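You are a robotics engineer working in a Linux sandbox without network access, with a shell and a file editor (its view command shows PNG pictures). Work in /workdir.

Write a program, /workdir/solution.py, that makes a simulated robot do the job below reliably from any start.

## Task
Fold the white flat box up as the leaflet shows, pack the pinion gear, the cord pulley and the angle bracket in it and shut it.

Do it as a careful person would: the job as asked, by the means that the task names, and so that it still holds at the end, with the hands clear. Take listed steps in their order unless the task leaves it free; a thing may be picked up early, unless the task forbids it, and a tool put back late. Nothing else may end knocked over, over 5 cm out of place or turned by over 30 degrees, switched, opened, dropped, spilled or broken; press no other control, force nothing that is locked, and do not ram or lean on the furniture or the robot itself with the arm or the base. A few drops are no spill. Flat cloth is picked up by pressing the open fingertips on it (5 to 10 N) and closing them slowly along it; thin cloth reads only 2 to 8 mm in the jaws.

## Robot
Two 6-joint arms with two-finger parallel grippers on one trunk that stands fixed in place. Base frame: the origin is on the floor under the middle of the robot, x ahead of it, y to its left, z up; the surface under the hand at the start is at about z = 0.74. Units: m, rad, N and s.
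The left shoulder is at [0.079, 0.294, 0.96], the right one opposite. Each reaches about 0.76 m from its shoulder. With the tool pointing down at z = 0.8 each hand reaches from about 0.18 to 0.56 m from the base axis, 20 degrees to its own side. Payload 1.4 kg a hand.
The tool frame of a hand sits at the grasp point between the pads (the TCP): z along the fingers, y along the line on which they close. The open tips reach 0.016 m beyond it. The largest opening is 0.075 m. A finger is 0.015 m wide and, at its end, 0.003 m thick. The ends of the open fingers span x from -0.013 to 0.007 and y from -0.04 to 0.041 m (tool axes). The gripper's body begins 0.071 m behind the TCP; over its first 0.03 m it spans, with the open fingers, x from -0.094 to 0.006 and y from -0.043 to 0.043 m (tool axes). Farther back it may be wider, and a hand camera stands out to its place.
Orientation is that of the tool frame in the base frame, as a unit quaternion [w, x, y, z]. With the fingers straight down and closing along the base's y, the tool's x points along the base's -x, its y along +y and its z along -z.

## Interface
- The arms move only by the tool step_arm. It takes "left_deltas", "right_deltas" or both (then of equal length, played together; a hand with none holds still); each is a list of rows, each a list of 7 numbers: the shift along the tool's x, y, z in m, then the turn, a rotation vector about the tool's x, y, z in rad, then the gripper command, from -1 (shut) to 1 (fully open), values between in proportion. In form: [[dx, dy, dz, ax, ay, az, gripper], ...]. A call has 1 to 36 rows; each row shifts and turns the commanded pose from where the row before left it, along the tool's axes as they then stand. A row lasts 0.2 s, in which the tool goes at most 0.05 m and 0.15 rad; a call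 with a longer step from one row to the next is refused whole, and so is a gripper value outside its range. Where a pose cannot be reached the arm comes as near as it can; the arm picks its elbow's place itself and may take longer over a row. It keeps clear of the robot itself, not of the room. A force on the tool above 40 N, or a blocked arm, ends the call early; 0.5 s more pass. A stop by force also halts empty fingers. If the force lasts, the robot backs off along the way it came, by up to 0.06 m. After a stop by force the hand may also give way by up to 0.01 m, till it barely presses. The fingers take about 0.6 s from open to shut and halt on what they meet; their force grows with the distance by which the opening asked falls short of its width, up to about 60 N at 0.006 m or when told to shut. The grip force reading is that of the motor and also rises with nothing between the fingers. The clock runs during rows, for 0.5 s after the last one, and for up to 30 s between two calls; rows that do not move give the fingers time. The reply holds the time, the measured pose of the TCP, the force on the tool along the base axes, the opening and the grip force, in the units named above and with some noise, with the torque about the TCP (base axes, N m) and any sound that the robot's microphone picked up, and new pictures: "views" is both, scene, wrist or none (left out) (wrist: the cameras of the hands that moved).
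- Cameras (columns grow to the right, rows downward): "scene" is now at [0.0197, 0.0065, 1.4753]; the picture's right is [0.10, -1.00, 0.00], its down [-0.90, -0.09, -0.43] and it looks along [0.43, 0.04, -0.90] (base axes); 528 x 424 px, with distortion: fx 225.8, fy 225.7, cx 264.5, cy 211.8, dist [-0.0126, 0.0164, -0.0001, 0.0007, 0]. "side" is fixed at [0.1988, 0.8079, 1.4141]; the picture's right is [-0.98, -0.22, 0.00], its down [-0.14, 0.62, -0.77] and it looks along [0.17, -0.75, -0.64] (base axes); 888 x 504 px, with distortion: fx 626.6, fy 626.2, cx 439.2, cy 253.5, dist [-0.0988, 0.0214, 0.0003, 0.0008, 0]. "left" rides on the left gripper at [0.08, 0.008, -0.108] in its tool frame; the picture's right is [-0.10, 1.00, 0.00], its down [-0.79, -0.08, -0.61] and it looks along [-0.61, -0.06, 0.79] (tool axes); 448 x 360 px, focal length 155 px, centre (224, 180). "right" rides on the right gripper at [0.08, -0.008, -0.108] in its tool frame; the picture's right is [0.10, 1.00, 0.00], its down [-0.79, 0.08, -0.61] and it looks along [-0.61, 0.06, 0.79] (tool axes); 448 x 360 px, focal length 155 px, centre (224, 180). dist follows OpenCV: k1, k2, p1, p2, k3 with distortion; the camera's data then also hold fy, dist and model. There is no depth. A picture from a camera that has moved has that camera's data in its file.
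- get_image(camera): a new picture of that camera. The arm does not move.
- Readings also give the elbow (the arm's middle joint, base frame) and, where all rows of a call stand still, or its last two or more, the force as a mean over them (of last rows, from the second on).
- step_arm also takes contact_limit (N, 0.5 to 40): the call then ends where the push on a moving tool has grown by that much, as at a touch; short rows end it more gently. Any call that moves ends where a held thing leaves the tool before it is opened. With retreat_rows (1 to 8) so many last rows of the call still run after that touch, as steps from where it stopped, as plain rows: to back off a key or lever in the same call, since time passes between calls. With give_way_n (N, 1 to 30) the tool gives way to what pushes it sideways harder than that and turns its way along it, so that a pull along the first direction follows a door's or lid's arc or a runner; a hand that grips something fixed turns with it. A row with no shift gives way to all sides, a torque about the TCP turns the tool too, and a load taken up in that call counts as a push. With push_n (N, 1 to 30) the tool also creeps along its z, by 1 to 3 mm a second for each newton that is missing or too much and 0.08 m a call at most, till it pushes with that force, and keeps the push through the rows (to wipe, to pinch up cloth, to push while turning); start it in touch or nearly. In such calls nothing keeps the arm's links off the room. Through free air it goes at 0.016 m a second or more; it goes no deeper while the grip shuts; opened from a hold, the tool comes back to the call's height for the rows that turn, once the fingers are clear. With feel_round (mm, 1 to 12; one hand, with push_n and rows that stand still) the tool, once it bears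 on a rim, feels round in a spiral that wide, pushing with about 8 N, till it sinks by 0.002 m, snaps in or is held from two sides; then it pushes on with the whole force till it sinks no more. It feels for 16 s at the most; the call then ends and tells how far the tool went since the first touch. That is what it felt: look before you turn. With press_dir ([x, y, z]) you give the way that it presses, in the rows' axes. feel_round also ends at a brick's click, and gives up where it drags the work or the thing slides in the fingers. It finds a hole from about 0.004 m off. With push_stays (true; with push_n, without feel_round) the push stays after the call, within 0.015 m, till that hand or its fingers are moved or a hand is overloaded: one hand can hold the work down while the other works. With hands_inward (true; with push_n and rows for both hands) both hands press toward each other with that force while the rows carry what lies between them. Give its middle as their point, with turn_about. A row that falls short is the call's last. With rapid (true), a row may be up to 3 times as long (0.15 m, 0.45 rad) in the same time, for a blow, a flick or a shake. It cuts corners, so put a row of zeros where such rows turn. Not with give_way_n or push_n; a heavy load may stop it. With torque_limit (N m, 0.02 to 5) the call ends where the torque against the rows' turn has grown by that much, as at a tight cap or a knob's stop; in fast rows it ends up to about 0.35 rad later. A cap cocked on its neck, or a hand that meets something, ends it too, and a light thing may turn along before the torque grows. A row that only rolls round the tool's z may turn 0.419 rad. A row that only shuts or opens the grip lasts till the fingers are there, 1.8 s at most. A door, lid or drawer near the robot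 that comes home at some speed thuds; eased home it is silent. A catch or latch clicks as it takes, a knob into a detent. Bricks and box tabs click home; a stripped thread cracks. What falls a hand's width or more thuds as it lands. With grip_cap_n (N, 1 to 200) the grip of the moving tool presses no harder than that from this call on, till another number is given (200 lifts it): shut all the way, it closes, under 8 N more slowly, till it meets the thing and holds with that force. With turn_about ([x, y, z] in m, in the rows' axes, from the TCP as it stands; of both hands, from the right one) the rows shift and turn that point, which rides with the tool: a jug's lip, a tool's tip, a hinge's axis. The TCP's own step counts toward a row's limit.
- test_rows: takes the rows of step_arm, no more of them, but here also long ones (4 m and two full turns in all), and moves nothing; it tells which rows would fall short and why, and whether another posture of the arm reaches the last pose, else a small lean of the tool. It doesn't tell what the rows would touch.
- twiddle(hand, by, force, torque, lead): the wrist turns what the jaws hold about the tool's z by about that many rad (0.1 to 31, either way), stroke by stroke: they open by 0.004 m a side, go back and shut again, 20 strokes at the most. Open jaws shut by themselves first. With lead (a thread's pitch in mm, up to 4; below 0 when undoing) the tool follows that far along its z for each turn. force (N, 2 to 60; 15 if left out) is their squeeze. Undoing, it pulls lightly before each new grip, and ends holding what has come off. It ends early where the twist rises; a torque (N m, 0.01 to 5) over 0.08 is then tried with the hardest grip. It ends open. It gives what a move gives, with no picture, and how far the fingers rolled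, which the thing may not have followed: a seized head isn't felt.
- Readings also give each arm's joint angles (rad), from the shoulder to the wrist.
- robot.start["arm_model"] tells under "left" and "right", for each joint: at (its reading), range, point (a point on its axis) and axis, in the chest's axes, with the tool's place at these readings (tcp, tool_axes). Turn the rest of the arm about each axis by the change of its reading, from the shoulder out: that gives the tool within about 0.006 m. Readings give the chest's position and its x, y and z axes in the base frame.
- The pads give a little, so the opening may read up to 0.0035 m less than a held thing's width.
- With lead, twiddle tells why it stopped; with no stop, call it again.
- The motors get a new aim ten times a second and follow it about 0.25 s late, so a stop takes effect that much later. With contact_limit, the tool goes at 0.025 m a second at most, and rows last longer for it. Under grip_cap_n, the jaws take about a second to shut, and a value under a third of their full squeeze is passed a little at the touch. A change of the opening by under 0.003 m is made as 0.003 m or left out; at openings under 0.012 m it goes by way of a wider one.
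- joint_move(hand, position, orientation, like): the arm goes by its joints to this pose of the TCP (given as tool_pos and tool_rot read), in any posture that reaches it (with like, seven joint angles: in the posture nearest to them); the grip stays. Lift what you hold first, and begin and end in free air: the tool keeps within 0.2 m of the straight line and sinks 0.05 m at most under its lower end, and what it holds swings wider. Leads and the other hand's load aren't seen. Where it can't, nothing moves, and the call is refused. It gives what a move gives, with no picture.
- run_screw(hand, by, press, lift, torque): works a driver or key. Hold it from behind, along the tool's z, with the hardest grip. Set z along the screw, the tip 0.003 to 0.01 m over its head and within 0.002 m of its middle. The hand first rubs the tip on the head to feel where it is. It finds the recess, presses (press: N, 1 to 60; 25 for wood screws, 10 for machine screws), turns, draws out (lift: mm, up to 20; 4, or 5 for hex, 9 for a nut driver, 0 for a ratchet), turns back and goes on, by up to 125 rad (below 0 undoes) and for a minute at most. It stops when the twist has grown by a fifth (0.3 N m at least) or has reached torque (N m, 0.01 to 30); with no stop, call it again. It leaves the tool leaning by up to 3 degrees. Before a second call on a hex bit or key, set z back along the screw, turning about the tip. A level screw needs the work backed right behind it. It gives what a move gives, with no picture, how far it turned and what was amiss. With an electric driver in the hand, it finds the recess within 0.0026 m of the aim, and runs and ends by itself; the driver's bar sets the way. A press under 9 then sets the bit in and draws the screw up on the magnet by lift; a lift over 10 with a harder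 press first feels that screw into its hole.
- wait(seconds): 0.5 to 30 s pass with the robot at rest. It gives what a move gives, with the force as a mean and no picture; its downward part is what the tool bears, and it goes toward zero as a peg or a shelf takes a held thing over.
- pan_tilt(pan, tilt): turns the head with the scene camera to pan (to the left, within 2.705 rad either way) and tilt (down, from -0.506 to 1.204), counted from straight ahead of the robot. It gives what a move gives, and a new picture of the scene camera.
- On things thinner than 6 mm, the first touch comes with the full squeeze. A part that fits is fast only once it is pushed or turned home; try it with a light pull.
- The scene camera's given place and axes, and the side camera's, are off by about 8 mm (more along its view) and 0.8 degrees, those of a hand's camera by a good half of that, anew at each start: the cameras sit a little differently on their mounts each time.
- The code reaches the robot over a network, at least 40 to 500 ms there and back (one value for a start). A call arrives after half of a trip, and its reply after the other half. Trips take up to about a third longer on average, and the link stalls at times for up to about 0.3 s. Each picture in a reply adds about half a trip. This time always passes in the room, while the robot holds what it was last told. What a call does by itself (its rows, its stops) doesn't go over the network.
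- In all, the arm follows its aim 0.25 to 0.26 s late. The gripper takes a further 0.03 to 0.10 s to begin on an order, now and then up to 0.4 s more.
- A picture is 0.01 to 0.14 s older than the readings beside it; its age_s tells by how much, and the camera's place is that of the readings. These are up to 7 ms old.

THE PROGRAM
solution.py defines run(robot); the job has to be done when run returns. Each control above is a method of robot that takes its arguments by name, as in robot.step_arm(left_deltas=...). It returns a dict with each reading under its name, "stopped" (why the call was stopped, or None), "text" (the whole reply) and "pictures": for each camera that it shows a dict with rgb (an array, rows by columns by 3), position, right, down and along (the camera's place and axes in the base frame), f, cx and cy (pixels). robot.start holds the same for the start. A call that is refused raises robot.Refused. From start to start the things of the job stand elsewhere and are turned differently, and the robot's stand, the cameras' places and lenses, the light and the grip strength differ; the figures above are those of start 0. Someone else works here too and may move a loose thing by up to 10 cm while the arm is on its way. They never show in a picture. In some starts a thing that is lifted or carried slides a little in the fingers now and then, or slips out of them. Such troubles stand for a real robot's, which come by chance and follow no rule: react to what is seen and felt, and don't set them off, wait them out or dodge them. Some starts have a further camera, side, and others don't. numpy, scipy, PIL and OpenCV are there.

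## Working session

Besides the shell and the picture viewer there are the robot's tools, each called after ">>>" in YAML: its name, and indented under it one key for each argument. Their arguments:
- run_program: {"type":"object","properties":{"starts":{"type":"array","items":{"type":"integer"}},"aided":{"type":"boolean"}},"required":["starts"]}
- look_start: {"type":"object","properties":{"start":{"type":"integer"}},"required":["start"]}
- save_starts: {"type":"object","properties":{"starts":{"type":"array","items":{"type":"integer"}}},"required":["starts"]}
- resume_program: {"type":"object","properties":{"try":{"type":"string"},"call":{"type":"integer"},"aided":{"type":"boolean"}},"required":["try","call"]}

Start 0 reads:
clock: 0.0
left_tool_pos: [0.3459, 0.1952, 0.9714]
left_tool_rot: [0.006, 0.001, 1.0, 0.003]
left_ft_force: [-0.4, -0.9, -0.3]
left_wrist_torque: [-0.02, -0.02, 0.03]
left_grip_width: 0.0749
left_grasp_force: 0.0
left_joint angles: [0.311, 0.274, 0.0, 1.545, 1.312, 1.58, 0.309]
left_elbow: [0.1471, 0.2719, 1.2138]
right_tool_pos: [0.2704, -0.0303, 0.9526]
right_tool_rot: [0.0, -0.003, 1.0, 0.005]
right_ft_force: [0.7, -0.1, 0.0]
right_wrist_torque: [0.02, 0.0, -0.02]
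right_grip_width: 0.0749
right_grasp_force: 0.1
right_joint angles: [0.812, 0.379, 0.0, 1.482, 1.274, 1.564, 0.806]
right_elbow: [0.1409, -0.215, 1.205]
chest position: [-0.0, 0.0, 0.96]
chest axes: [[1.0, -0.0004, 0.0], [0.0004, 1.0, 0.0], [0.0, 0.0, 1.0]]
head pan, tilt: [0.098, 1.122]
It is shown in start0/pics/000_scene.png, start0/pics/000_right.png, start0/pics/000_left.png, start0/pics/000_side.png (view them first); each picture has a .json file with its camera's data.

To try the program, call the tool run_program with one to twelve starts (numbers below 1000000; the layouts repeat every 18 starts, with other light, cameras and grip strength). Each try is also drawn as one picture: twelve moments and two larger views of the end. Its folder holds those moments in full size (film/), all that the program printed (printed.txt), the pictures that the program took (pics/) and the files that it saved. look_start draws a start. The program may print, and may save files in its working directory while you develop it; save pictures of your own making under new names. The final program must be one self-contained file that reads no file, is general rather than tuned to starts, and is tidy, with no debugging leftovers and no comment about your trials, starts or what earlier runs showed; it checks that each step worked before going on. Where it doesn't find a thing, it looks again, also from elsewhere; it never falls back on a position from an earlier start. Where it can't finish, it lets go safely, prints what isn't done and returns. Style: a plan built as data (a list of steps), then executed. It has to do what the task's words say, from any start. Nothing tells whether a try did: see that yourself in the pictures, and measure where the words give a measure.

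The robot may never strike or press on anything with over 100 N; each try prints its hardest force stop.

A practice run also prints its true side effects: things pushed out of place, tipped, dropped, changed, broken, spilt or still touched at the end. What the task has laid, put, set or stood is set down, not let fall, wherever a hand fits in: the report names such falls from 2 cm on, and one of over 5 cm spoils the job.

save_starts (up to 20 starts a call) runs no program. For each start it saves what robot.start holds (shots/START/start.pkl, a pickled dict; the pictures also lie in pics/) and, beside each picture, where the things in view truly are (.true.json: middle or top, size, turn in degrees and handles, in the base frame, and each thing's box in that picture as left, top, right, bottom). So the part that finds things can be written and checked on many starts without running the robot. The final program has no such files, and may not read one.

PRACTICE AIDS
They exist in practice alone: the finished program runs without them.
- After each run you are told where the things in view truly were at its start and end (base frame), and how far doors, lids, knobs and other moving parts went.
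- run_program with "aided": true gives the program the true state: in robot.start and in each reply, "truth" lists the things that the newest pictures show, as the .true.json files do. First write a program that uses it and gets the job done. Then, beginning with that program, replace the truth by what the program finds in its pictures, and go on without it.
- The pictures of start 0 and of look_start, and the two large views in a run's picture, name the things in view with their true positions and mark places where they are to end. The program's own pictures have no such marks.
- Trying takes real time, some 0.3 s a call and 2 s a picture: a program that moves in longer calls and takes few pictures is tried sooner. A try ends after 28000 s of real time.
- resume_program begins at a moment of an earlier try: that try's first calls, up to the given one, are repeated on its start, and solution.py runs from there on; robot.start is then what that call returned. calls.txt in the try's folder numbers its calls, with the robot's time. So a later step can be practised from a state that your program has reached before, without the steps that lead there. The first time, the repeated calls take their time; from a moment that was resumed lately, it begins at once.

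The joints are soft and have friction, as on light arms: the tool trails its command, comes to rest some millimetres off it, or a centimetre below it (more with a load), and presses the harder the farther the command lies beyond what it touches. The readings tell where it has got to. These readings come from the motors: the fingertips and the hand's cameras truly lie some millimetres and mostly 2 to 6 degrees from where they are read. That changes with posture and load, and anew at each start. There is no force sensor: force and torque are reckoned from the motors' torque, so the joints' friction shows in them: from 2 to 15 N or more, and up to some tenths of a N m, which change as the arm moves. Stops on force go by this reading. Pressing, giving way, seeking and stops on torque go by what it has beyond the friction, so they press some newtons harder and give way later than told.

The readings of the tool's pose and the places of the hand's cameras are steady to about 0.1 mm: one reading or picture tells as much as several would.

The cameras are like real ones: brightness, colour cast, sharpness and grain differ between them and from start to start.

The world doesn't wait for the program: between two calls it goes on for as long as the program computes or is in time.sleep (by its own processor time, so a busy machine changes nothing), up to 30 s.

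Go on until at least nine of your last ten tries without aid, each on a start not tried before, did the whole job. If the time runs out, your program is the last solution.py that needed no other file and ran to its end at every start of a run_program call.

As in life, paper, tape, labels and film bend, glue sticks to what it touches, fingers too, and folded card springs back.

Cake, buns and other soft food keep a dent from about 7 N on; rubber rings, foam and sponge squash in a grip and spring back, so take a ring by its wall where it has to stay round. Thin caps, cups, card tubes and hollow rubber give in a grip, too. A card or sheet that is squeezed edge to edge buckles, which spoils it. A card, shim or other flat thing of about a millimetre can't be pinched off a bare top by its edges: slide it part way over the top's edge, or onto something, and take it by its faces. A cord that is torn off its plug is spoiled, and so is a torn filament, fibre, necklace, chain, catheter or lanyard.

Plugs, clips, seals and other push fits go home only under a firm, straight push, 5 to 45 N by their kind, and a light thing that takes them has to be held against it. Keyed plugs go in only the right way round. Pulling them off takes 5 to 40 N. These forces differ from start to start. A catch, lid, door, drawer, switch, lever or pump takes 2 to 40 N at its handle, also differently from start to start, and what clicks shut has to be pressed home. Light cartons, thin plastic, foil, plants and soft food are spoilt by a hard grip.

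```bash
cd /workdir; ls -laR . | head -60; for f in start0/pics/*.json; do echo $f; cat $f; echo; done; nproc; free -g; python3 -V; pip list 2>/dev/null
```

```text
.:
total 16
drwxr-xr-x  4 agent agent 4096 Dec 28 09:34 .
drwxr-xr-x 22 root  root  4096 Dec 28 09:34 ..
drwxr-xr-x  2 agent agent 4096 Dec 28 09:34 pics
drwxr-xr-x  3 agent agent 4096 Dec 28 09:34 start0

./pics:
total 8
drwxr-xr-x 2 agent agent 4096 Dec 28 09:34 .
drwxr-xr-x 4 agent agent 4096 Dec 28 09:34 ..

./start0:
total 12
drwxr-xr-x 3 agent agent 4096 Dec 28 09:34 .
drwxr-xr-x 4 agent agent 4096 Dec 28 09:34 ..
drwxr-xr-x 2 agent agent 4096 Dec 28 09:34 pics

./start0/pics:
total 1468
drwxr-xr-x 2 agent agent   4096 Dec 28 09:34 .
drwxr-xr-x 3 agent agent   4096 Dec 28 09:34 ..
-rw-r--r-- 1 agent agent    198 Jan  1  1970 000_left.json
-rw-r--r-- 1 agent agent 241900 Jan  1  1970 000_left.png
-rw-r--r-- 1 agent agent    197 Jan  1  1970 000_right.json
-rw-r--r-- 1 agent agent 254682 Jan  1  1970 000_right.png
-rw-r--r-- 1 agent agent    274 Jan  1  1970 000_scene.json
-rw-r--r-- 1 agent agent 308633 Jan  1  1970 000_scene.png
-rw-r--r-- 1 agent agent    276 Jan  1  1970 000_side.json
-rw-r--r-- 1 agent agent 660756 Jan  1  1970 000_side.png
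start0/pics/000_left.json
{"position": [0.2645, 0.2012, 1.0767], "right": [0.0996, 0.995, 0.0063], "down": [0.7796, -0.0819, 0.6209], "along": [0.6184, -0.0569, -0.7839], "f": 155.1, "cx": 224.0, "cy": 180.0, "age_s": 0.039}
start0/pics/000_right.json
{"position": [0.1907, -0.0389, 1.061], "right": [-0.1018, 0.9947, 0.0097], "down": [0.7875, 0.0747, 0.6117], "along": [0.6078, 0.0698, -0.791], "f": 155.1, "cx": 224.0, "cy": 180.0, "age_s": 0.022}
start0/pics/000_scene.json
{"position": [0.0197, 0.0065, 1.4753], "right": [0.0979, -0.9952, 0.0], "down": [-0.897, -0.0883, -0.433], "along": [0.431, 0.0424, -0.9014], "f": 225.8, "cx": 264.5, "cy": 211.8, "fy": 225.7, "dist": [-0.0126, 0.0164, -0.0001, 0.0007, 0], "model": "radial", "age_s": 0.025}
start0/pics/000_side.json
{"position": [0.1988, 0.8079, 1.4141], "right": [-0.9757, -0.2192, 0.0], "down": [-0.1401, 0.6237, -0.769], "along": [0.1686, -0.7503, -0.6392], "f": 626.6, "cx": 439.2, "cy": 253.5, "fy": 626.2, "dist": [-0.0988, 0.0214, 0.0003, 0.0008, 0], "model": "radial", "age_s": 0.071}
2
               total        used        free      shared  buff/cache   available
Mem:               3           0           3           0           0           3
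Swap:              0           0           0
Python 3.13.15
```

View /workdir/start0/pics/000_scene.png

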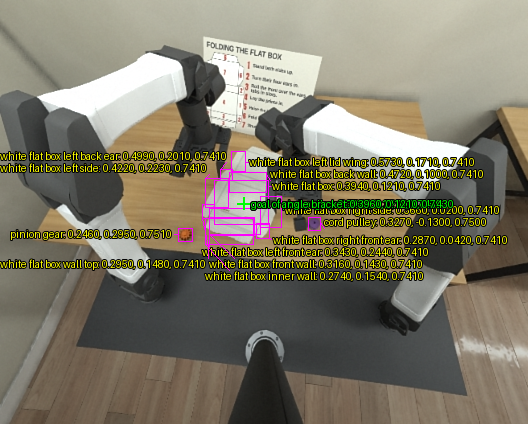

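View /workdir/start0/pics/000_side.png

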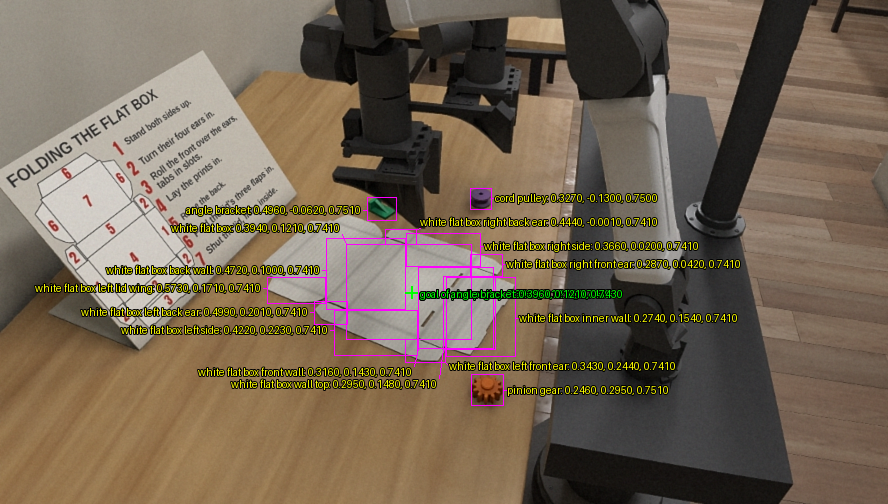

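View /workdir/start0/pics/000_left.png

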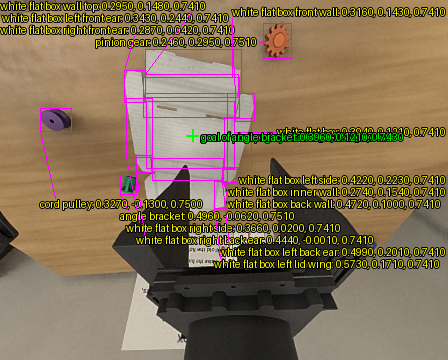

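View /workdir/start0/pics/000_right.png

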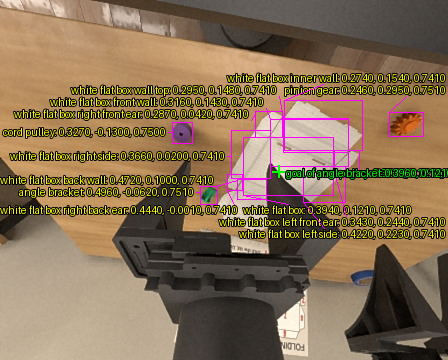

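>>> save_starts:
  starts: [0,1,2,3,4,5,6,7,8,9,10,11,12,13,14,15,16,17]

```text
shots/0: start.pkl, pics/000_scene.true.json, pics/000_right.true.json, pics/000_left.true.json, pics/000_side.true.json
shots/1: start.pkl, pics/000_scene.true.json, pics/000_right.true.json, pics/000_left.true.json, pics/000_side.true.json
shots/2: start.pkl, pics/000_scene.true.json, pics/000_right.true.json, pics/000_left.true.json, pics/000_side.true.json
shots/3: start.pkl, pics/000_scene.true.json, pics/000_right.true.json, pics/000_left.true.json, pics/000_side.true.json
shots/4: start.pkl, pics/000_scene.true.json, pics/000_right.true.json, pics/000_left.true.json, pics/000_side.true.json
shots/5: start.pkl, pics/000_scene.true.json, pics/000_right.true.json, pics/000_left.true.json, pics/000_side.true.json
shots/6: start.pkl, pics/000_scene.true.json, pics/000_right.true.json, pics/000_left.true.json, pics/000_side.true.json
shots/7: start.pkl, pics/000_scene.true.json, pics/000_right.true.json, pics/000_left.true.json, pics/000_side.true.json
shots/8: start.pkl, pics/000_scene.true.json, pics/000_right.true.json, pics/000_left.true.json, pics/000_side.true.json
shots/9: start.pkl, pics/000_scene.true.json, pics/000_right.true.json, pics/000_left.true.json, pics/000_side.true.json
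shots/10: start.pkl, pics/000_scene.true.json, pics/000_right.true.json, pics/000_left.true.json, pics/000_side.true.json
shots/11: start.pkl, pics/000_scene.true.json, pics/000_right.true.json, pics/000_left.true.json, pics/000_side.true.json
shots/12: start.pkl, pics/000_scene.true.json, pics/000_right.true.json, pics/000_left.true.json, pics/000_side.true.json
shots/13: start.pkl, pics/000_scene.true.json, pics/000_right.true.json, pics/000_left.true.json, pics/000_side.true.json
shots/14: start.pkl, pics/000_scene.true.json, pics/000_right.true.json, pics/000_left.true.json, pics/000_side.true.json
shots/15: start.pkl, pics/000_scene.true.json, pics/000_right.true.json, pics/000_left.true.json, pics/000_side.true.json
shots/16: start.pkl, pics/000_scene.true.json, pics/000_right.true.json, pics/000_left.true.json, pics/000_side.true.json
shots/17: start.pkl, pics/000_scene.true.json, pics/000_right.true.json, pics/000_left.true.json, pics/000_side.true.json
```

```bash
cd /workdir; ls -R shots/0; cat shots/0/pics/000_scene.true.json; echo; python3 -c "
import pickle
d=pickle.load(open('shots/0/start.pkl','rb'))
for k,v in d.items():
    if k=='pictures':
        for c,p in v.items(): print(c,{a:(b if a!='rgb' else b.shape) for a,b in p.items()})
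    else: print(k,':',v)
"; python3 -c "
import numpy, scipy, cv2, PIL; print(numpy.__version__, scipy.__version__, cv2.__version__, PIL.__version__)
import importlib
for m in ['mujoco','matplotlib','skimage','torch','sklearn','numba']:
    try: importlib.import_module(m); print(m,'ok')
    except Exception as e: print(m,'no')
"; which gcc g++ cc
```

```text
shots/0:
pics
start.pkl

shots/0/pics:
000_left.json
000_left.png
000_left.true.json
000_right.json
000_right.png
000_right.true.json
000_scene.json
000_scene.png
000_scene.true.json
000_side.json
000_side.png
000_side.true.json
{"time_s": 0.0, "things": [{"name": "white flat box", "centre": [0.394, 0.121, 0.741], "size": [0.173, 0.125, 0.003], "yaw": -105.0, "tilt": 0, "foot_top_z": [0.74, 0.743], "box": [214, 180, 268, 224]}, {"name": "pinion gear", "centre": [0.246, 0.295, 0.751], "size": [0.041, 0.041, 0.022], "yaw": 155.0, "tilt": 0, "foot_top_z": [0.74, 0.762], "box": [178, 228, 192, 241]}, {"name": "white flat box inside", "top": [0.396, 0.121, 0.743], "size": [0.146, 0.088], "yaw": -105.0}, {"name": "cord pulley", "centre": [0.327, -0.13, 0.75], "size": [0.038, 0.038, 0.02], "yaw": 113.0, "tilt": 0, "foot_top_z": [0.74, 0.76], "box": [308, 217, 320, 230]}, {"name": "angle bracket", "centre": [0.496, -0.062, 0.751], "size": [0.042, 0.028, 0.022], "yaw": 154.0, "tilt": 0, "foot_top_z": [0.74, 0.762]}, {"name": "white flat box right front ear", "centre": [0.287, 0.042, 0.741], "handles": [[0.272, 0.05, 0.741]], "moves": "turns", "axis": [0.26, 0.96, 0.0], "pivot": [0.309, 0.035, 0.741], "now": 0.0, "shut_open": [90.0, 0.0], "box": [256, 223, 269, 238]}, {"name": "white flat box right side", "centre": [0.366, 0.02, 0.741], "moves": "turns", "axis": [-0.96, 0.26, 0.0], "pivot": [0.371, 0.038, 0.741], "now": 0.0,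 "shut_open": [90.0, 0.0], "box": [260, 196, 281, 227]}, {"name": "white flat box left front ear", "centre": [0.343, 0.244, 0.741], "handles": [[0.324, 0.241, 0.741]], "moves": "turns", "axis": [0.26, 0.96, 0.0], "pivot": [0.365, 0.239, 0.741], "now": 0.0, "shut_open": [90.0, 0.0], "box": [202, 204, 214, 218]}, {"name": "white flat box front wall", "centre": [0.316, 0.143, 0.741], "moves": "turns", "axis": [0.26, 0.96, 0.0], "pivot": [0.334, 0.138, 0.741], "now": -0.0, "shut_open": [90.0, 0.0], "box": [209, 208, 260, 234]}, {"name": "white flat box wall top", "centre": [0.295, 0.148, 0.741], "moves": "turns", "axis": [0.26, 0.96, 0.0], "pivot": [0.298, 0.148, 0.741], "now": -0.0, "shut_open": [90.0, 0.0], "box": [209, 217, 254, 235]}, {"name": "white flat box left side", "centre": [0.422, 0.223, 0.741], "moves": "turns", "axis": [0.96, -0.26, 0.0], "pivot": [0.417, 0.205, 0.741], "now": 0.0, "shut_open": [90.0, 0.0], "box": [205, 178, 228, 207]}, {"name": "white flat box inner wall", "centre": [0.274, 0.154, 0.741], "handles": [[0.264, 0.157, 0.741]], "moves": "turns", "axis": [0.26, 0.96, 0.0], "pivot": [0.291, 0.149, 0.741], "now": 0.0, "shut_open": [90.0, 0.0], "box": [205, 218, 253, 244]}, {"name": "white flat box right back ear", "centre": [0.444, -0.001, 0.741], "handles": [[0.46, -0.001, 0.741]], "moves": "turns", "axis": [-0.26, -0.96, 0.0], "pivot": [0.423, 0.004, 0.741], "now": 0.0, "shut_open": [90.0, 0.0]}, {"name": "white flat box left back ear", "centre": [0.499, 0.201, 0.741], "handles": [[0.512, 0.19, 0.741]], "moves": "turns", "axis": [-0.26, -0.96, 0.0], "pivot": [0.479, 0.208, 0.741], "now": 0.0, "shut_open": [90.0, 0.0], "box": [220, 169, 232, 180]}, {"name": "white flat box back wall", "centre": [0.472, 0.1, 0.741], "moves": "turns", "axis": [-0.26,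 -0.96, 0.0], "pivot": [0.454, 0.105, 0.741], "now": -0.0, "shut_open": [90.0, 0.0], "box": [229, 172, 266, 192]}, {"name": "white flat box left lid wing", "centre": [0.573, 0.171, 0.741], "handles": [[0.583, 0.176, 0.741]], "moves": "turns", "axis": [0.96, -0.26, 0.0], "pivot": [0.568, 0.159, 0.741], "now": 0.0, "shut_open": [90.0, 0.0], "box": [231, 151, 245, 171]}]}
stopped : None
text : clock: 0.0
left_tool_pos: [0.3459, 0.1952, 0.9714]
left_tool_rot: [0.006, 0.001, 1.0, 0.003]
left_ft_force: [-0.4, -0.9, -0.3]
left_wrist_torque: [-0.02, -0.02, 0.03]
left_grip_width: 0.0749
left_grasp_force: 0.0
left_joint angles: [0.311, 0.274, 0.0, 1.545, 1.312, 1.58, 0.309]
left_elbow: [0.1471, 0.2719, 1.2138]
right_tool_pos: [0.2704, -0.0303, 0.9526]
right_tool_rot: [0.0, -0.003, 1.0, 0.005]
right_ft_force: [0.7, -0.1, 0.0]
right_wrist_torque: [0.02, 0.0, -0.02]
right_grip_width: 0.0749
right_grasp_force: 0.1
right_joint angles: [0.812, 0.379, 0.0, 1.482, 1.274, 1.564, 0.806]
right_elbow: [0.1409, -0.215, 1.205]
chest position: [-0.0, 0.0, 0.96]
chest axes: [[1.0, -0.0004, 0.0], [0.0004, 1.0, 0.0], [0.0, 0.0, 1.0]]
head pan, tilt: [0.098, 1.122]
clock : 0.0
left_tool_pos : [0.3459, 0.1952, 0.9714]
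left_tool_rot : [0.006, 0.001, 1.0, 0.003]
left_ft_force : [-0.4, -0.9, -0.3]
left_wrist_torque : [-0.02, -0.02, 0.03]
left_grip_width : 0.0749
left_grasp_force : 0.0
left_joint angles : [0.311, 0.274, 0.0, 1.545, 1.312, 1.58, 0.309]
left_elbow : [0.1471, 0.2719, 1.2138]
right_tool_pos : [0.2704, -0.0303, 0.9526]
right_tool_rot : [0.0, -0.003, 1.0, 0.005]
right_ft_force : [0.7, -0.1, 0.0]
right_wrist_torque : [0.02, 0.0, -0.02]
right_grip_width : 0.0749
right_grasp_force : 0.1
right_joint angles : [0.812, 0.379, 0.0, 1.482, 1.274, 1.564, 0.806]
right_elbow : [0.1409, -0.215, 1.205]
chest position : [-0.0, 0.0, 0.96]
chest axes : [[1.0, -0.0004, 0.0], [0.0004, 1.0, 0.0], [0.0, 0.0, 1.0]]
head pan, tilt : [0.098, 1.122]
scene {'position': array([0.0197, 0.0065, 1.4753]), 'right': array([ 0.0979, -0.9952,  0.    ]), 'down': array([-0.897 , -0.0883, -0.433 ]), 'along': array([ 0.431 ,  0.0424, -0.9014]), 'f': 225.8, 'cx': 264.5, 'cy': 211.8, 'fy': 225.7, 'dist': array([-0.0126,  0.0164, -0.0001,  0.0007,  0.    ]), 'model': 'radial', 'age_s': 0.025, 'rgb': (424, 528, 3)}
right {'position': array([ 0.1907, -0.0389,  1.061 ]), 'right': array([-0.1018,  0.9947,  0.0097]), 'down': array([0.7875, 0.0747, 0.6117]), 'along': array([ 0.6078,  0.0698, -0.791 ]), 'f': 155.1, 'cx': 224.0, 'cy': 180.0, 'age_s': 0.022, 'rgb': (360, 448, 3)}
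left {'position': array([0.2645, 0.2012, 1.0767]), 'right': array([0.0996, 0.995 , 0.0063]), 'down': array([ 0.7796, -0.0819,  0.6209]), 'along': array([ 0.6184, -0.0569, -0.7839]), 'f': 155.1, 'cx': 224.0, 'cy': 180.0, 'age_s': 0.039, 'rgb': (360, 448, 3)}
side {'position': array([0.1988, 0.8079, 1.4141]), 'right': array([-0.9757, -0.2192,  0.    ]), 'down': array([-0.1401,  0.6237, -0.769 ]), 'along': array([ 0.1686, -0.7503, -0.6392]), 'f': 626.6, 'cx': 439.2, 'cy': 253.5, 'fy': 626.2, 'dist': array([-0.0988,  0.0214,  0.0003,  0.0008,  0.    ]), 'model': 'radial', 'age_s': 0.071, 'rgb': (504, 888, 3)}
arm_model : {'left': {'at': [0.31102, 0.27471, 0.0, 1.54392, 1.31266, 1.57952, 0.30945], 'range': [[-2.58309, 3.01942], [-1.53589, 2.05949], [0.0, 0.0], [0.03491, 3.05433], [-1.53589, 1.53589], [0.03491, 3.10669], [-2.05949, 2.05949]], 'point': [[0.06, 0.3, -0.0409], [0.079, 0.2939, 0.0], [0.079, 0.2939, 0.0], [0.1472, 0.2719, 0.2541], [0.3873, 0.1947, 0.2522], [0.4257, 0.1824, 0.1786], [0.3885, 0.1947, 0.1429]], 'axis': [[0.0, 0.0, -1.0], [0.3061, 0.952, 0.0], [0.0, 0.0, 0.0], [0.3061, 0.952, 0.0], [0.3061, 0.952, 0.0], [0.952, -0.3061, 0.0102], [-0.0124, -0.0052, 0.9999]], 'slides': [False, False, False, False, False, False, False], 'tcp': [0.3461, 0.1955, 0.0113], 'tool_axes': [[-0.9999, 0.0015, -0.0124], [0.0015, 1.0, 0.0052], [0.0124, 0.0052, -0.9999]]}, 'right': {'at': [0.81175, 0.37926, 0.0, 1.48126, 1.27479, 1.56382, 0.80669], 'range': [[-2.58309, 3.01942], [-1.53589, 2.05949], [0.0, 0.0], [0.03491, 3.05433], [-1.53589, 1.53589], [0.03491, 3.10669], [-2.05949, 2.05949]], 'point': [[0.06, -0.3, -0.0409], [0.0737, -0.2855, 0.0], [0.0737, -0.2855, 0.0], [0.141, -0.2146, 0.2452], [0.3144, -0.0318, 0.2328], [0.3419, -0.0028, 0.159], [0.3147, -0.0312, 0.1235]], 'axis':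 [[0.0, 0.0, 1.0], [-0.7255, 0.6883, 0.0], [0.0, 0.0, 0.0], [-0.7255, 0.6883, 0.0], [-0.7255, 0.6883, 0.0], [-0.6883, -0.7254, -0.0062], [-0.0008, 0.0093, -1.0]], 'slides': [False, False, False, False, False, False, False], 'tcp': [0.2706, -0.0302, -0.0075], 'tool_axes': [[-1.0, -0.005, 0.0007], [-0.005, 0.9999, 0.0093], [-0.0008, 0.0093, -1.0]]}}
2.3.5 1.16.1 4.12.0 12.3.0
mujoco ok
matplotlib no
skimage no
torch no
sklearn no
numba nowhich: no gcc in (/usr/local/sbin:/usr/local/bin:/usr/sbin:/usr/bin:/sbin:/bin)
which: no g++ in (/usr/local/sbin:/usr/local/bin:/usr/sbin:/usr/bin:/sbin:/bin)
which: no cc in (/usr/local/sbin:/usr/local/bin:/usr/sbin:/usr/bin:/sbin:/bin)
```

```bash
cd /workdir; mkdir -p tmp; python3 -c "
import cv2, numpy as np
ims=[cv2.imread(f'shots/{i}/pics/000_side.png') for i in range(18)]
im=ims[0]
c=im[40:400,0:560]
cv2.imwrite('tmp/a.png',cv2.resize(c,None,fx=2.6,fy=2.6,interpolation=cv2.INTER_CUBIC))
ims=[cv2.imread(f'shots/{i}/pics/000_scene.png') for i in range(18)]
print([i.shape for i in ims])
rows=[np.hstack([cv2.resize(ims[r*3+c],(528,424)) for c in range(3)]) for r in range(6)]
cv2.imwrite('tmp/s1.png',np.vstack(rows[:3]));cv2.imwrite('tmp/s2.png',np.vstack(rows[3:]))
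"
```

```text
[(424, 528, 3), (424, 528, 3), (424, 528, 3), (424, 528, 3), (424, 528, 3), (424, 528, 3), (424, 528, 3), (424, 528, 3), (424, 528, 3), (424, 528, 3), (424, 528, 3), (424, 528, 3), (424, 528, 3), (424, 528, 3), (424, 528, 3), (424, 528, 3), (424, 528, 3), (424, 528, 3)]
```

View /workdir/tmp/a.png

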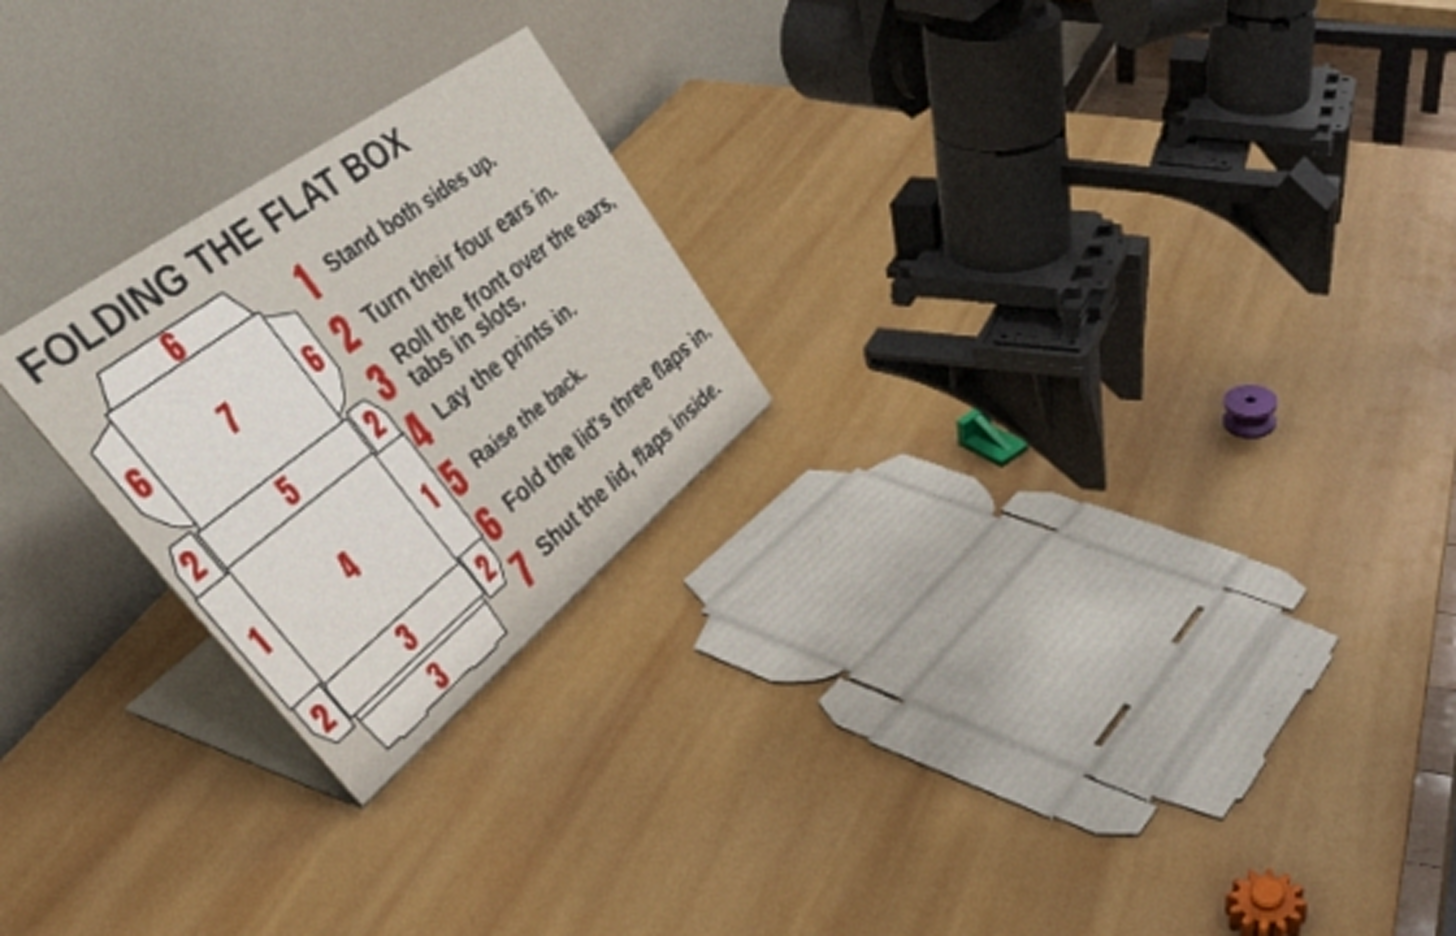

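View /workdir/tmp/s1.png

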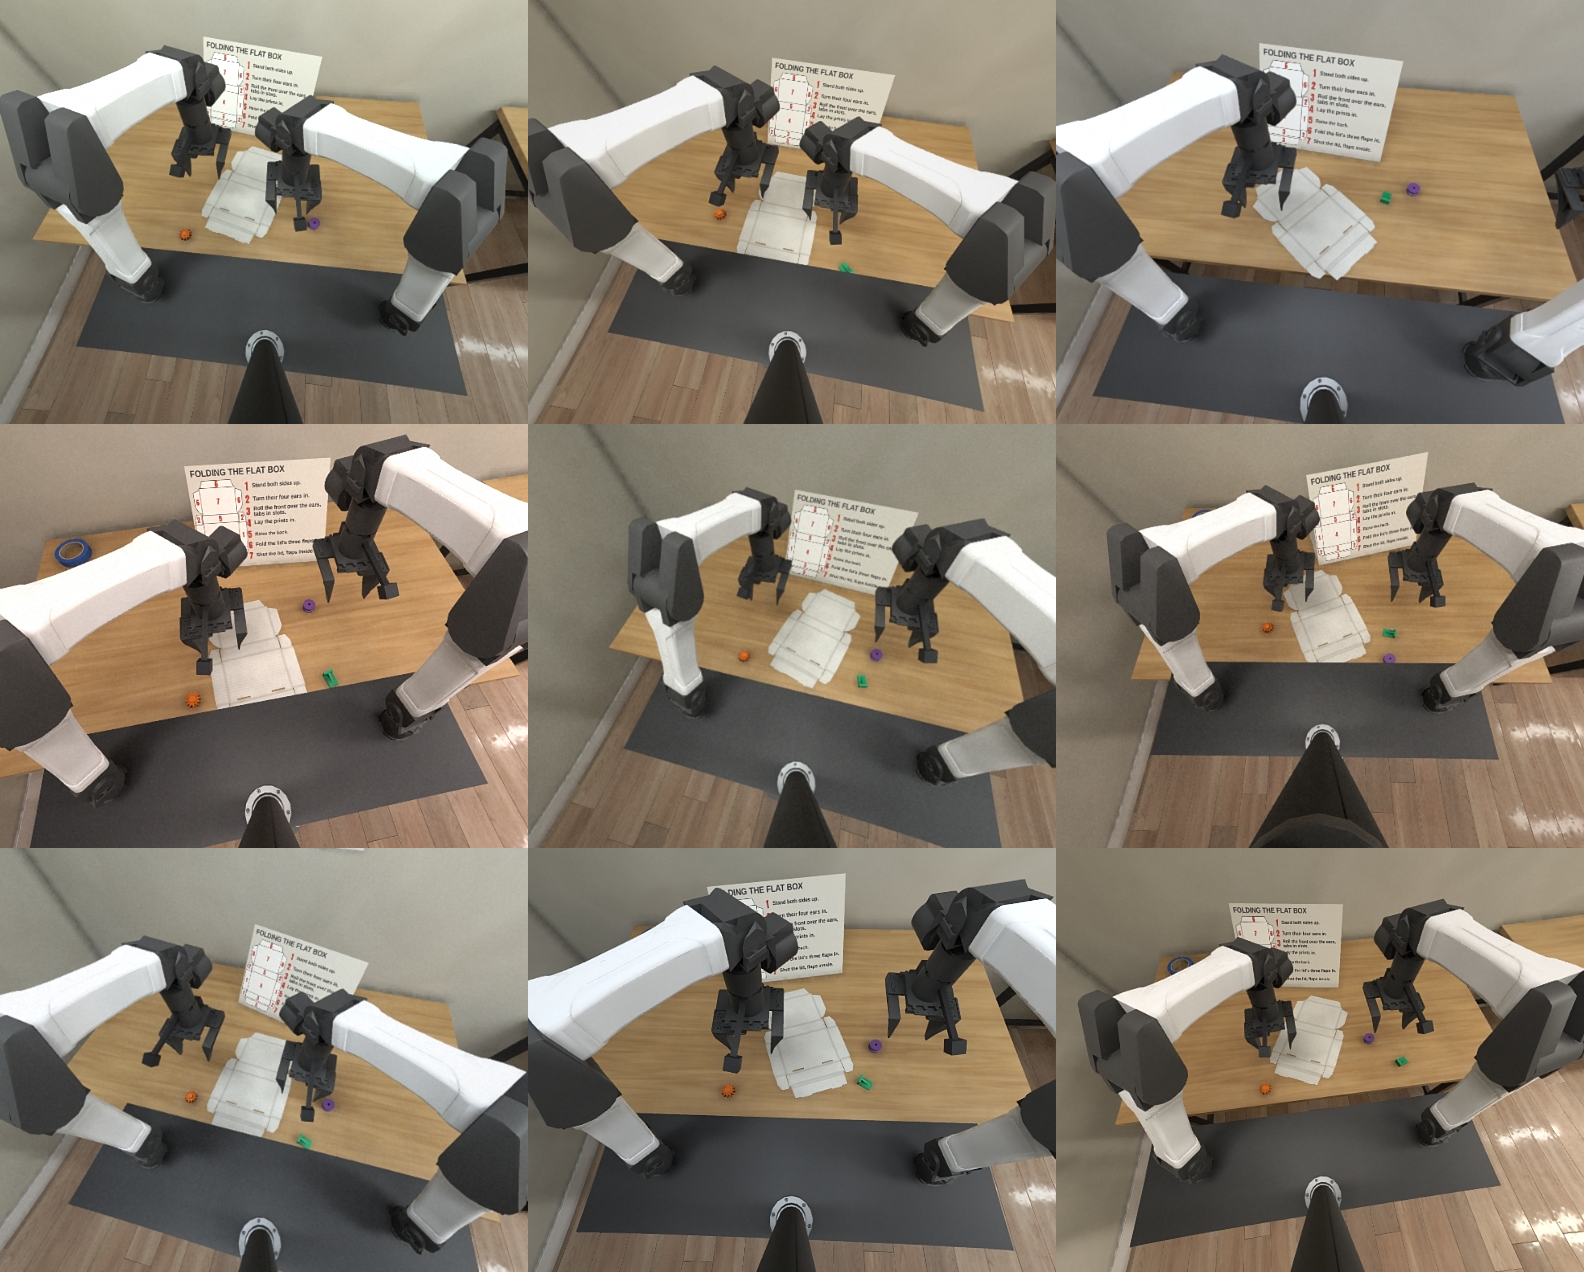

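```bash
cd /workdir; cat > tmp/geo.py <<'E'
import json, glob, numpy as np, pickle
np.set_printoptions(precision=4,suppress=True,linewidth=200)
for s in range(18):
    T={}
    for f in glob.glob(f'shots/{s}/pics/*.true.json'):
        for t in json.load(open(f))['things']: T[t['name']]=t
    b=T['white flat box']
    d=pickle.load(open(f'shots/{s}/start.pkl','rb'))
    print(s,b['centre'],b['size'],b['yaw'],T.get('white flat box inside',{}).get('size'),'chest',d['chest position'],list(d['pictures']), [(k,T[k]['centre']) for k in T if 'flat box' not in k])
    if s in (0,4,7):
        a=np.radians(b['yaw']); R=np.array([[np.cos(a),-np.sin(a),0],[np.sin(a),np.cos(a),0],[0,0,1]])
        for k,t in T.items():
            if 'pivot' in t:
                f=lambda p:(np.array(p)-b['centre'])@R
                print('   ',k,'c',f(t['centre']),'piv',f(t['pivot']),'ax',np.array(t['axis'])@R,'h',[f(h) for h in t.get('handles',[])],t['shut_open'],t['now'])
            else: print('   ',t)
E
python3 tmp/geo.py
```

```text
0 [0.394, 0.121, 0.741] [0.173, 0.125, 0.003] -105.0 [0.146, 0.088] chest [-0.0, 0.0, 0.96] ['scene', 'right', 'left', 'side'] [('pinion gear', [0.246, 0.295, 0.751]), ('cord pulley', [0.327, -0.13, 0.75]), ('angle bracket', [0.496, -0.062, 0.751])]
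    {'name': 'white flat box', 'centre': [0.394, 0.121, 0.741], 'size': [0.173, 0.125, 0.003], 'yaw': -105.0, 'tilt': 0, 'foot_top_z': [0.74, 0.743], 'box': [146, 101, 234, 168]}
    {'name': 'pinion gear', 'centre': [0.246, 0.295, 0.751], 'size': [0.041, 0.041, 0.022], 'yaw': 155.0, 'tilt': 0, 'foot_top_z': [0.74, 0.762], 'box': [263, 23, 291, 58]}
    {'name': 'white flat box inside', 'top': [0.396, 0.121, 0.743], 'size': [0.146, 0.088], 'yaw': -105.0}
    {'name': 'cord pulley', 'centre': [0.327, -0.13, 0.75], 'size': [0.038, 0.038, 0.02], 'yaw': 113.0, 'tilt': 0, 'foot_top_z': [0.74, 0.76], 'box': [40, 108, 71, 131]}
    {'name': 'angle bracket', 'centre': [0.496, -0.062, 0.751], 'size': [0.042, 0.028, 0.022], 'yaw': 154.0, 'tilt': 0, 'foot_top_z': [0.74, 0.762], 'box': [120, 175, 136, 194]}
    white flat box right front ear c [ 0.104  -0.0829  0.    ] piv [ 0.1051 -0.0598  0.    ] ax [-0.9946  0.0027  0.    ] h [array([ 0.1002, -0.0995,  0.    ])] [90.0, 0.0] 0.0
    white flat box right side c [ 0.1048 -0.0009  0.    ] piv [ 0.0861 -0.0007  0.    ] ax [-0.0027 -0.9946  0.    ] h [] [90.0, 0.0] 0.0
    white flat box left front ear c [-0.1056 -0.0811  0.    ] piv [-0.1065 -0.0586  0.    ] ax [-0.9946  0.0027  0.    ] h [array([-0.0978, -0.0987,  0.    ])] [90.0, 0.0] 0.0
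    white flat box front wall c [-0.0011 -0.081   0.    ] piv [-0.0009 -0.0624  0.    ] ax [-0.9946  0.0027  0.    ] h [] [90.0, 0.0] -0.0
    white flat box wall top c [-0.0005 -0.1026  0.    ] piv [-0.0012 -0.0997  0.    ] ax [-0.9946  0.0027  0.    ] h [] [90.0, 0.0] -0.0
    white flat box left side c [-0.1058  0.0006  0.    ] piv [-0.0871  0.0005  0.    ] ax [0.0027 0.9946 0.    ] h [] [90.0, 0.0] 0.0
    white flat box inner wall c [-0.0008 -0.1245  0.    ] piv [-0.0004 -0.1067  0.    ] ax [-0.9946  0.0027  0.    ] h [array([-0.0011, -0.1349,  0.    ])] [90.0, 0.0] 0.0
    white flat box right back ear c [0.1049 0.0799 0.    ] piv [0.1055 0.0583 0.    ] ax [ 0.9946 -0.0027  0.    ] h [array([0.1008, 0.0953, 0.    ])] [90.0, 0.0] 0.0
    white flat box left back ear c [-0.1045  0.0807  0.    ] piv [-0.106   0.0596  0.    ] ax [ 0.9946 -0.0027  0.    ] h [array([-0.0972,  0.0961,  0.    ])] [90.0, 0.0] 0.0
    white flat box back wall c [0.0001 0.0808 0.    ] piv [-0.0001  0.0621  0.    ] ax [ 0.9946 -0.0027  0.    ] h [] [90.0, 0.0] -0.0
    white flat box left lid wing c [-0.0946  0.16    0.    ] piv [-0.0817  0.1582  0.    ] ax [0.0027 0.9946 0.    ] h [array([-0.102 ,  0.1683,  0.    ])] [90.0, 0.0] 0.0
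1 [0.288, 0.094, 0.741] [0.173, 0.125, 0.003] -93.0 [0.146, 0.088] chest [-0.0001, 0.0001, 0.96] ['scene', 'right', 'left', 'side'] [('pinion gear', [0.313, 0.309, 0.751]), ('cord pulley', [0.418, -0.144, 0.75]), ('angle bracket', [0.197, -0.146, 0.751])]
2 [0.371, 0.045, 0.741] [0.173, 0.125, 0.003] -41.0 [0.146, 0.088] chest [0.0001, -0.0001, 0.96] ['scene', 'right', 'left', 'side'] [('pinion gear', [0.508, 0.324, 0.751]), ('cord pulley', [0.529, -0.224, 0.75]), ('angle bracket', [0.493, -0.14, 0.751])]
3 [0.267, -0.029, 0.741] [0.173, 0.125, 0.003] -87.0 [0.146, 0.088] chest [0.0002, -0.0, 0.96] ['scene', 'right', 'left', 'side'] [('pinion gear', [0.227, 0.149, 0.751]), ('cord pulley', [0.456, -0.229, 0.75]), ('angle bracket', [0.215, -0.227, 0.751])]
4 [0.367, 0.046, 0.741] [0.173, 0.125, 0.003] -106.0 [0.146, 0.088] chest [-0.0001, 0.0, 0.9599] ['scene', 'right', 'left', 'side'] [('pinion gear', [0.262, 0.26, 0.751]), ('cord pulley', [0.373, -0.184, 0.75]), ('angle bracket', [0.271, -0.148, 0.751])]
    {'name': 'white flat box', 'centre': [0.367, 0.046, 0.741], 'size': [0.173, 0.125, 0.003], 'yaw': -106.0, 'tilt': 0, 'foot_top_z': [0.74, 0.743], 'box': [94, 66, 197, 152]}
    {'name': 'pinion gear', 'centre': [0.262, 0.26, 0.751], 'size': [0.041, 0.041, 0.022], 'yaw': 154.0, 'tilt': 0, 'foot_top_z': [0.74, 0.762], 'box': [248, 13, 278, 51]}
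    {'name': 'white flat box inside', 'top': [0.368, 0.045, 0.743], 'size': [0.146, 0.088], 'yaw': -106.0}
    {'name': 'cord pulley', 'centre': [0.373, -0.184, 0.75], 'size': [0.038, 0.038, 0.02], 'yaw': 93.0, 'tilt': 0, 'foot_top_z': [0.74, 0.76], 'box': [21, 117, 54, 139]}
    {'name': 'angle bracket', 'centre': [0.271, -0.148, 0.751], 'size': [0.042, 0.028, 0.022], 'yaw': 12.0, 'tilt': 0, 'foot_top_z': [0.74, 0.762], 'box': [0, 44, 35, 81]}
    white flat box left side c [-0.1051  0.      0.    ] piv [-0.0864  0.0002  0.    ] ax [0.0045 1.     0.    ] h [] [90.0, 0.0] 0.0
    white flat box left front ear c [-0.1047 -0.081   0.    ] piv [-0.106  -0.0585  0.    ] ax [-1.      0.0045  0.    ] h [array([-0.0976, -0.0987,  0.    ])] [90.0, 0.0] 0.0
    white flat box left back ear c [-0.1042  0.0804  0.    ] piv [-0.1045  0.0595  0.    ] ax [ 1.     -0.0045  0.    ] h [array([-0.0962,  0.0962,  0.    ])] [90.0, 0.0] 0.0
    white flat box front wall c [ 0.0004 -0.081   0.    ] piv [ 0.0002 -0.0624  0.    ] ax [-1.      0.0045  0.    ] h [] [90.0, 0.0] -0.0
    white flat box wall top c [-0.0006 -0.1032  0.    ] piv [-0.0005 -0.1     0.    ] ax [-1.      0.0045  0.    ] h [] [90.0, 0.0] -0.0
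    white flat box inner wall c [-0.0006 -0.125   0.    ] piv [-0.0007 -0.1063  0.    ] ax [-1.      0.0045  0.    ] h [array([ 0.0003, -0.1352,  0.    ])] [90.0, 0.0] 0.0
    white flat box back wall c [0.0006 0.0813 0.    ] piv [0.0008 0.0626 0.    ] ax [ 1.     -0.0045  0.    ] h [] [90.0, 0.0] -0.0
    white flat box right side c [ 0.1054 -0.001   0.    ] piv [ 0.0867 -0.0012  0.    ] ax [-0.0045 -1.      0.    ] h [] [90.0, 0.0] 0.0
    white flat box right front ear c [ 0.1047 -0.0823  0.    ] piv [ 0.1057 -0.0602  0.    ] ax [-1.      0.0045  0.    ] h [array([ 0.1002, -0.0992,  0.    ])] [90.0, 0.0] 0.0
    white flat box left lid wing c [-0.0938  0.1603  0.    ] piv [-0.0806  0.1579  0.    ] ax [0.0045 1.     0.    ] h [array([-0.1011,  0.1676,  0.    ])] [90.0, 0.0] 0.0
    white flat box right back ear c [0.1062 0.0794 0.    ] piv [0.1069 0.0588 0.    ] ax [ 1.     -0.0045  0.    ] h [array([0.1018, 0.0947, 0.    ])] [90.0, 0.0] 0.0
5 [0.326, -0.022, 0.741] [0.173, 0.125, 0.003] -68.0 [0.146, 0.088] chest [0.0001, 0.0, 0.96] ['scene', 'right', 'left', 'side'] [('pinion gear', [0.318, 0.199, 0.751]), ('cord pulley', [0.202, -0.224, 0.75]), ('angle bracket', [0.3, -0.235, 0.751])]
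6 [0.321, 0.126, 0.741] [0.173, 0.125, 0.003] -94.0 [0.146, 0.088] chest [-0.0, 0.0001, 0.9601] ['scene', 'right', 'left', 'side'] [('pinion gear', [0.254, 0.312, 0.751]), ('cord pulley', [0.334, -0.133, 0.75]), ('angle bracket', [0.203, -0.077, 0.751])]
7 [0.405, -0.035, 0.741] [0.173, 0.125, 0.003] -72.0 [0.146, 0.088] chest [0.0, -0.0, 0.9599] ['scene', 'right', 'left', 'side'] [('pinion gear', [0.261, 0.198, 0.751]), ('cord pulley', [0.422, -0.251, 0.75]), ('angle bracket', [0.298, -0.209, 0.751])]
    {'name': 'white flat box', 'centre': [0.405, -0.035, 0.741], 'size': [0.173, 0.125, 0.003], 'yaw': -72.0, 'tilt': 0, 'foot_top_z': [0.74, 0.743], 'box': [135, 125, 215, 180]}
    {'name': 'pinion gear', 'centre': [0.261, 0.198, 0.751], 'size': [0.041, 0.041, 0.022], 'yaw': 120.0, 'tilt': 0, 'foot_top_z': [0.74, 0.762], 'box': [256, 81, 277, 104]}
    {'name': 'white flat box inside', 'top': [0.406, -0.035, 0.743], 'size': [0.146, 0.088], 'yaw': -72.0}
    {'name': 'cord pulley', 'centre': [0.422, -0.251, 0.75], 'size': [0.038, 0.038, 0.02], 'yaw': -30.0, 'tilt': 0, 'foot_top_z': [0.74, 0.76], 'box': [91, 164, 111, 179]}
    {'name': 'angle bracket', 'centre': [0.298, -0.209, 0.751], 'size': [0.042, 0.028, 0.022], 'yaw': -119.0, 'tilt': 0, 'foot_top_z': [0.74, 0.762], 'box': [79, 116, 101, 137]}
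    white flat box left front ear c [-0.1047 -0.0827  0.    ] piv [-0.1058 -0.0603  0.    ] ax [-0.9993 -0.0013  0.    ] h [array([-0.0963, -0.0991,  0.    ])] [90.0, 0.0] 0.0
    white flat box right front ear c [ 0.1056 -0.0827  0.    ] piv [ 0.1058 -0.0596  0.    ] ax [-0.9993 -0.0013  0.    ] h [array([ 0.1013, -0.0992,  0.    ])] [90.0, 0.0] 0.0
    white flat box left side c [-0.1053 -0.0005  0.    ] piv [-0.0863 -0.0003  0.    ] ax [-0.0013  0.9993  0.    ] h [] [90.0, 0.0] 0.0
    white flat box right side c [ 0.105  -0.0005  0.    ] piv [0.0873 0.     0.    ] ax [ 0.0013 -0.9993  0.    ] h [] [90.0, 0.0] 0.0
    white flat box inner wall c [ 0.0003 -0.1252  0.    ] piv [ 0.0002 -0.1063  0.    ] ax [-0.9993 -0.0013  0.    ] h [array([ 0.0004, -0.1347,  0.    ])] [90.0, 0.0] 0.0
    white flat box wall top c [ 0.0002 -0.1031  0.    ] piv [ 0.0001 -0.0999  0.    ] ax [-0.9993 -0.0013  0.    ] h [] [90.0, 0.0] -0.0
    white flat box front wall c [ 0.0006 -0.0822  0.    ] piv [ 0.0005 -0.0632  0.    ] ax [-0.9993 -0.0013  0.    ] h [] [90.0, 0.0] -0.0
    white flat box left back ear c [-0.1043  0.0802  0.    ] piv [-0.1061  0.0586  0.    ] ax [0.9993 0.0013 0.    ] h [array([-0.0975,  0.0948,  0.    ])] [90.0, 0.0] 0.0
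    white flat box right back ear c [0.105  0.0805 0.    ] piv [0.1055 0.0593 0.    ] ax [0.9993 0.0013 0.    ] h [array([0.1005, 0.0956, 0.    ])] [90.0, 0.0] 0.0
    white flat box back wall c [0.    0.081 0.   ] piv [0.0002 0.062  0.    ] ax [0.9993 0.0013 0.    ] h [] [90.0, 0.0] -0.0
    white flat box left lid wing c [-0.0954  0.1593  0.    ] piv [-0.0825  0.1572  0.    ] ax [-0.0013  0.9993  0.    ] h [array([-0.1034,  0.1671,  0.    ])] [90.0, 0.0] 0.0
8 [0.438, -0.009, 0.741] [0.173, 0.125, 0.003] -114.0 [0.146, 0.088] chest [-0.0001, -0.0001, 0.96] ['scene', 'right', 'left', 'side'] [('pinion gear', [0.284, 0.156, 0.751]), ('cord pulley', [0.433, -0.247, 0.75]), ('angle bracket', [0.324, -0.347, 0.751])]
9 [0.38, -0.029, 0.741] [0.173, 0.125, 0.003] -101.0 [0.146, 0.088] chest [-0.0001, -0.0001, 0.9601] ['scene', 'right', 'left', 'side'] [('pinion gear', [0.405, 0.187, 0.751]), ('cord pulley', [0.406, -0.218, 0.75]), ('angle bracket', [0.34, -0.349, 0.751])]
10 [0.445, -0.141, 0.741] [0.173, 0.125, 0.003] -3.0 [0.146, 0.088] chest [-0.0001, 0.0001, 0.96] ['scene', 'right', 'left', 'side'] [('pinion gear', [0.307, 0.138, 0.751]), ('cord pulley', [0.305, -0.295, 0.75]), ('angle bracket', [0.47, -0.345, 0.751])]
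11 [0.366, 0.115, 0.741] [0.173, 0.125, 0.003] -93.0 [0.146, 0.088] chest [-0.0001, 0.0001, 0.9601] ['scene', 'right', 'left', 'side'] [('pinion gear', [0.287, 0.308, 0.751]), ('cord pulley', [0.269, -0.054, 0.75]), ('angle bracket', [0.289, -0.119, 0.751])]
12 [0.276, -0.071, 0.741] [0.173, 0.125, 0.003] -94.0 [0.146, 0.088] chest [0.0, -0.0, 0.9601] ['scene', 'right', 'left', 'side'] [('pinion gear', [0.463, 0.113, 0.751]), ('cord pulley', [0.382, -0.277, 0.75]), ('angle bracket', [0.238, -0.252, 0.751])]
13 [0.365, 0.139, 0.741] [0.173, 0.125, 0.003] -126.0 [0.146, 0.088] chest [-0.0, 0.0001, 0.9599] ['scene', 'right', 'left', 'side'] [('pinion gear', [0.446, 0.39, 0.751]), ('cord pulley', [0.454, -0.157, 0.75]), ('angle bracket', [0.274, -0.168, 0.751])]
14 [0.344, -0.122, 0.741] [0.173, 0.125, 0.003] -90.0 [0.146, 0.088] chest [-0.0001, 0.0, 0.9601] ['scene', 'right', 'left', 'side'] [('pinion gear', [0.342, 0.173, 0.751]), ('cord pulley', [0.236, -0.298, 0.75]), ('angle bracket', [0.431, -0.3, 0.751])]
15 [0.294, -0.026, 0.741] [0.173, 0.125, 0.003] -86.0 [0.146, 0.088] chest [-0.0001, 0.0002, 0.96] ['scene', 'right', 'left', 'side'] [('pinion gear', [0.369, 0.164, 0.751]), ('cord pulley', [0.476, -0.221, 0.75]), ('angle bracket', [0.303, -0.24, 0.751])]
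16 [0.347, 0.117, 0.741] [0.173, 0.125, 0.003] -76.0 [0.146, 0.088] chest [-0.0001, -0.0001, 0.9599] ['scene', 'right', 'left', 'side'] [('pinion gear', [0.355, 0.315, 0.751]), ('cord pulley', [0.304, -0.167, 0.75]), ('angle bracket', [0.405, -0.086, 0.751])]
17 [0.382, -0.129, 0.741] [0.173, 0.125, 0.003] -85.0 [0.146, 0.088] chest [0.0002, -0.0001, 0.96] ['scene', 'right', 'left', 'side'] [('pinion gear', [0.359, 0.118, 0.751]), ('cord pulley', [0.586, -0.293, 0.75]), ('angle bracket', [0.459, -0.314, 0.751])]
```

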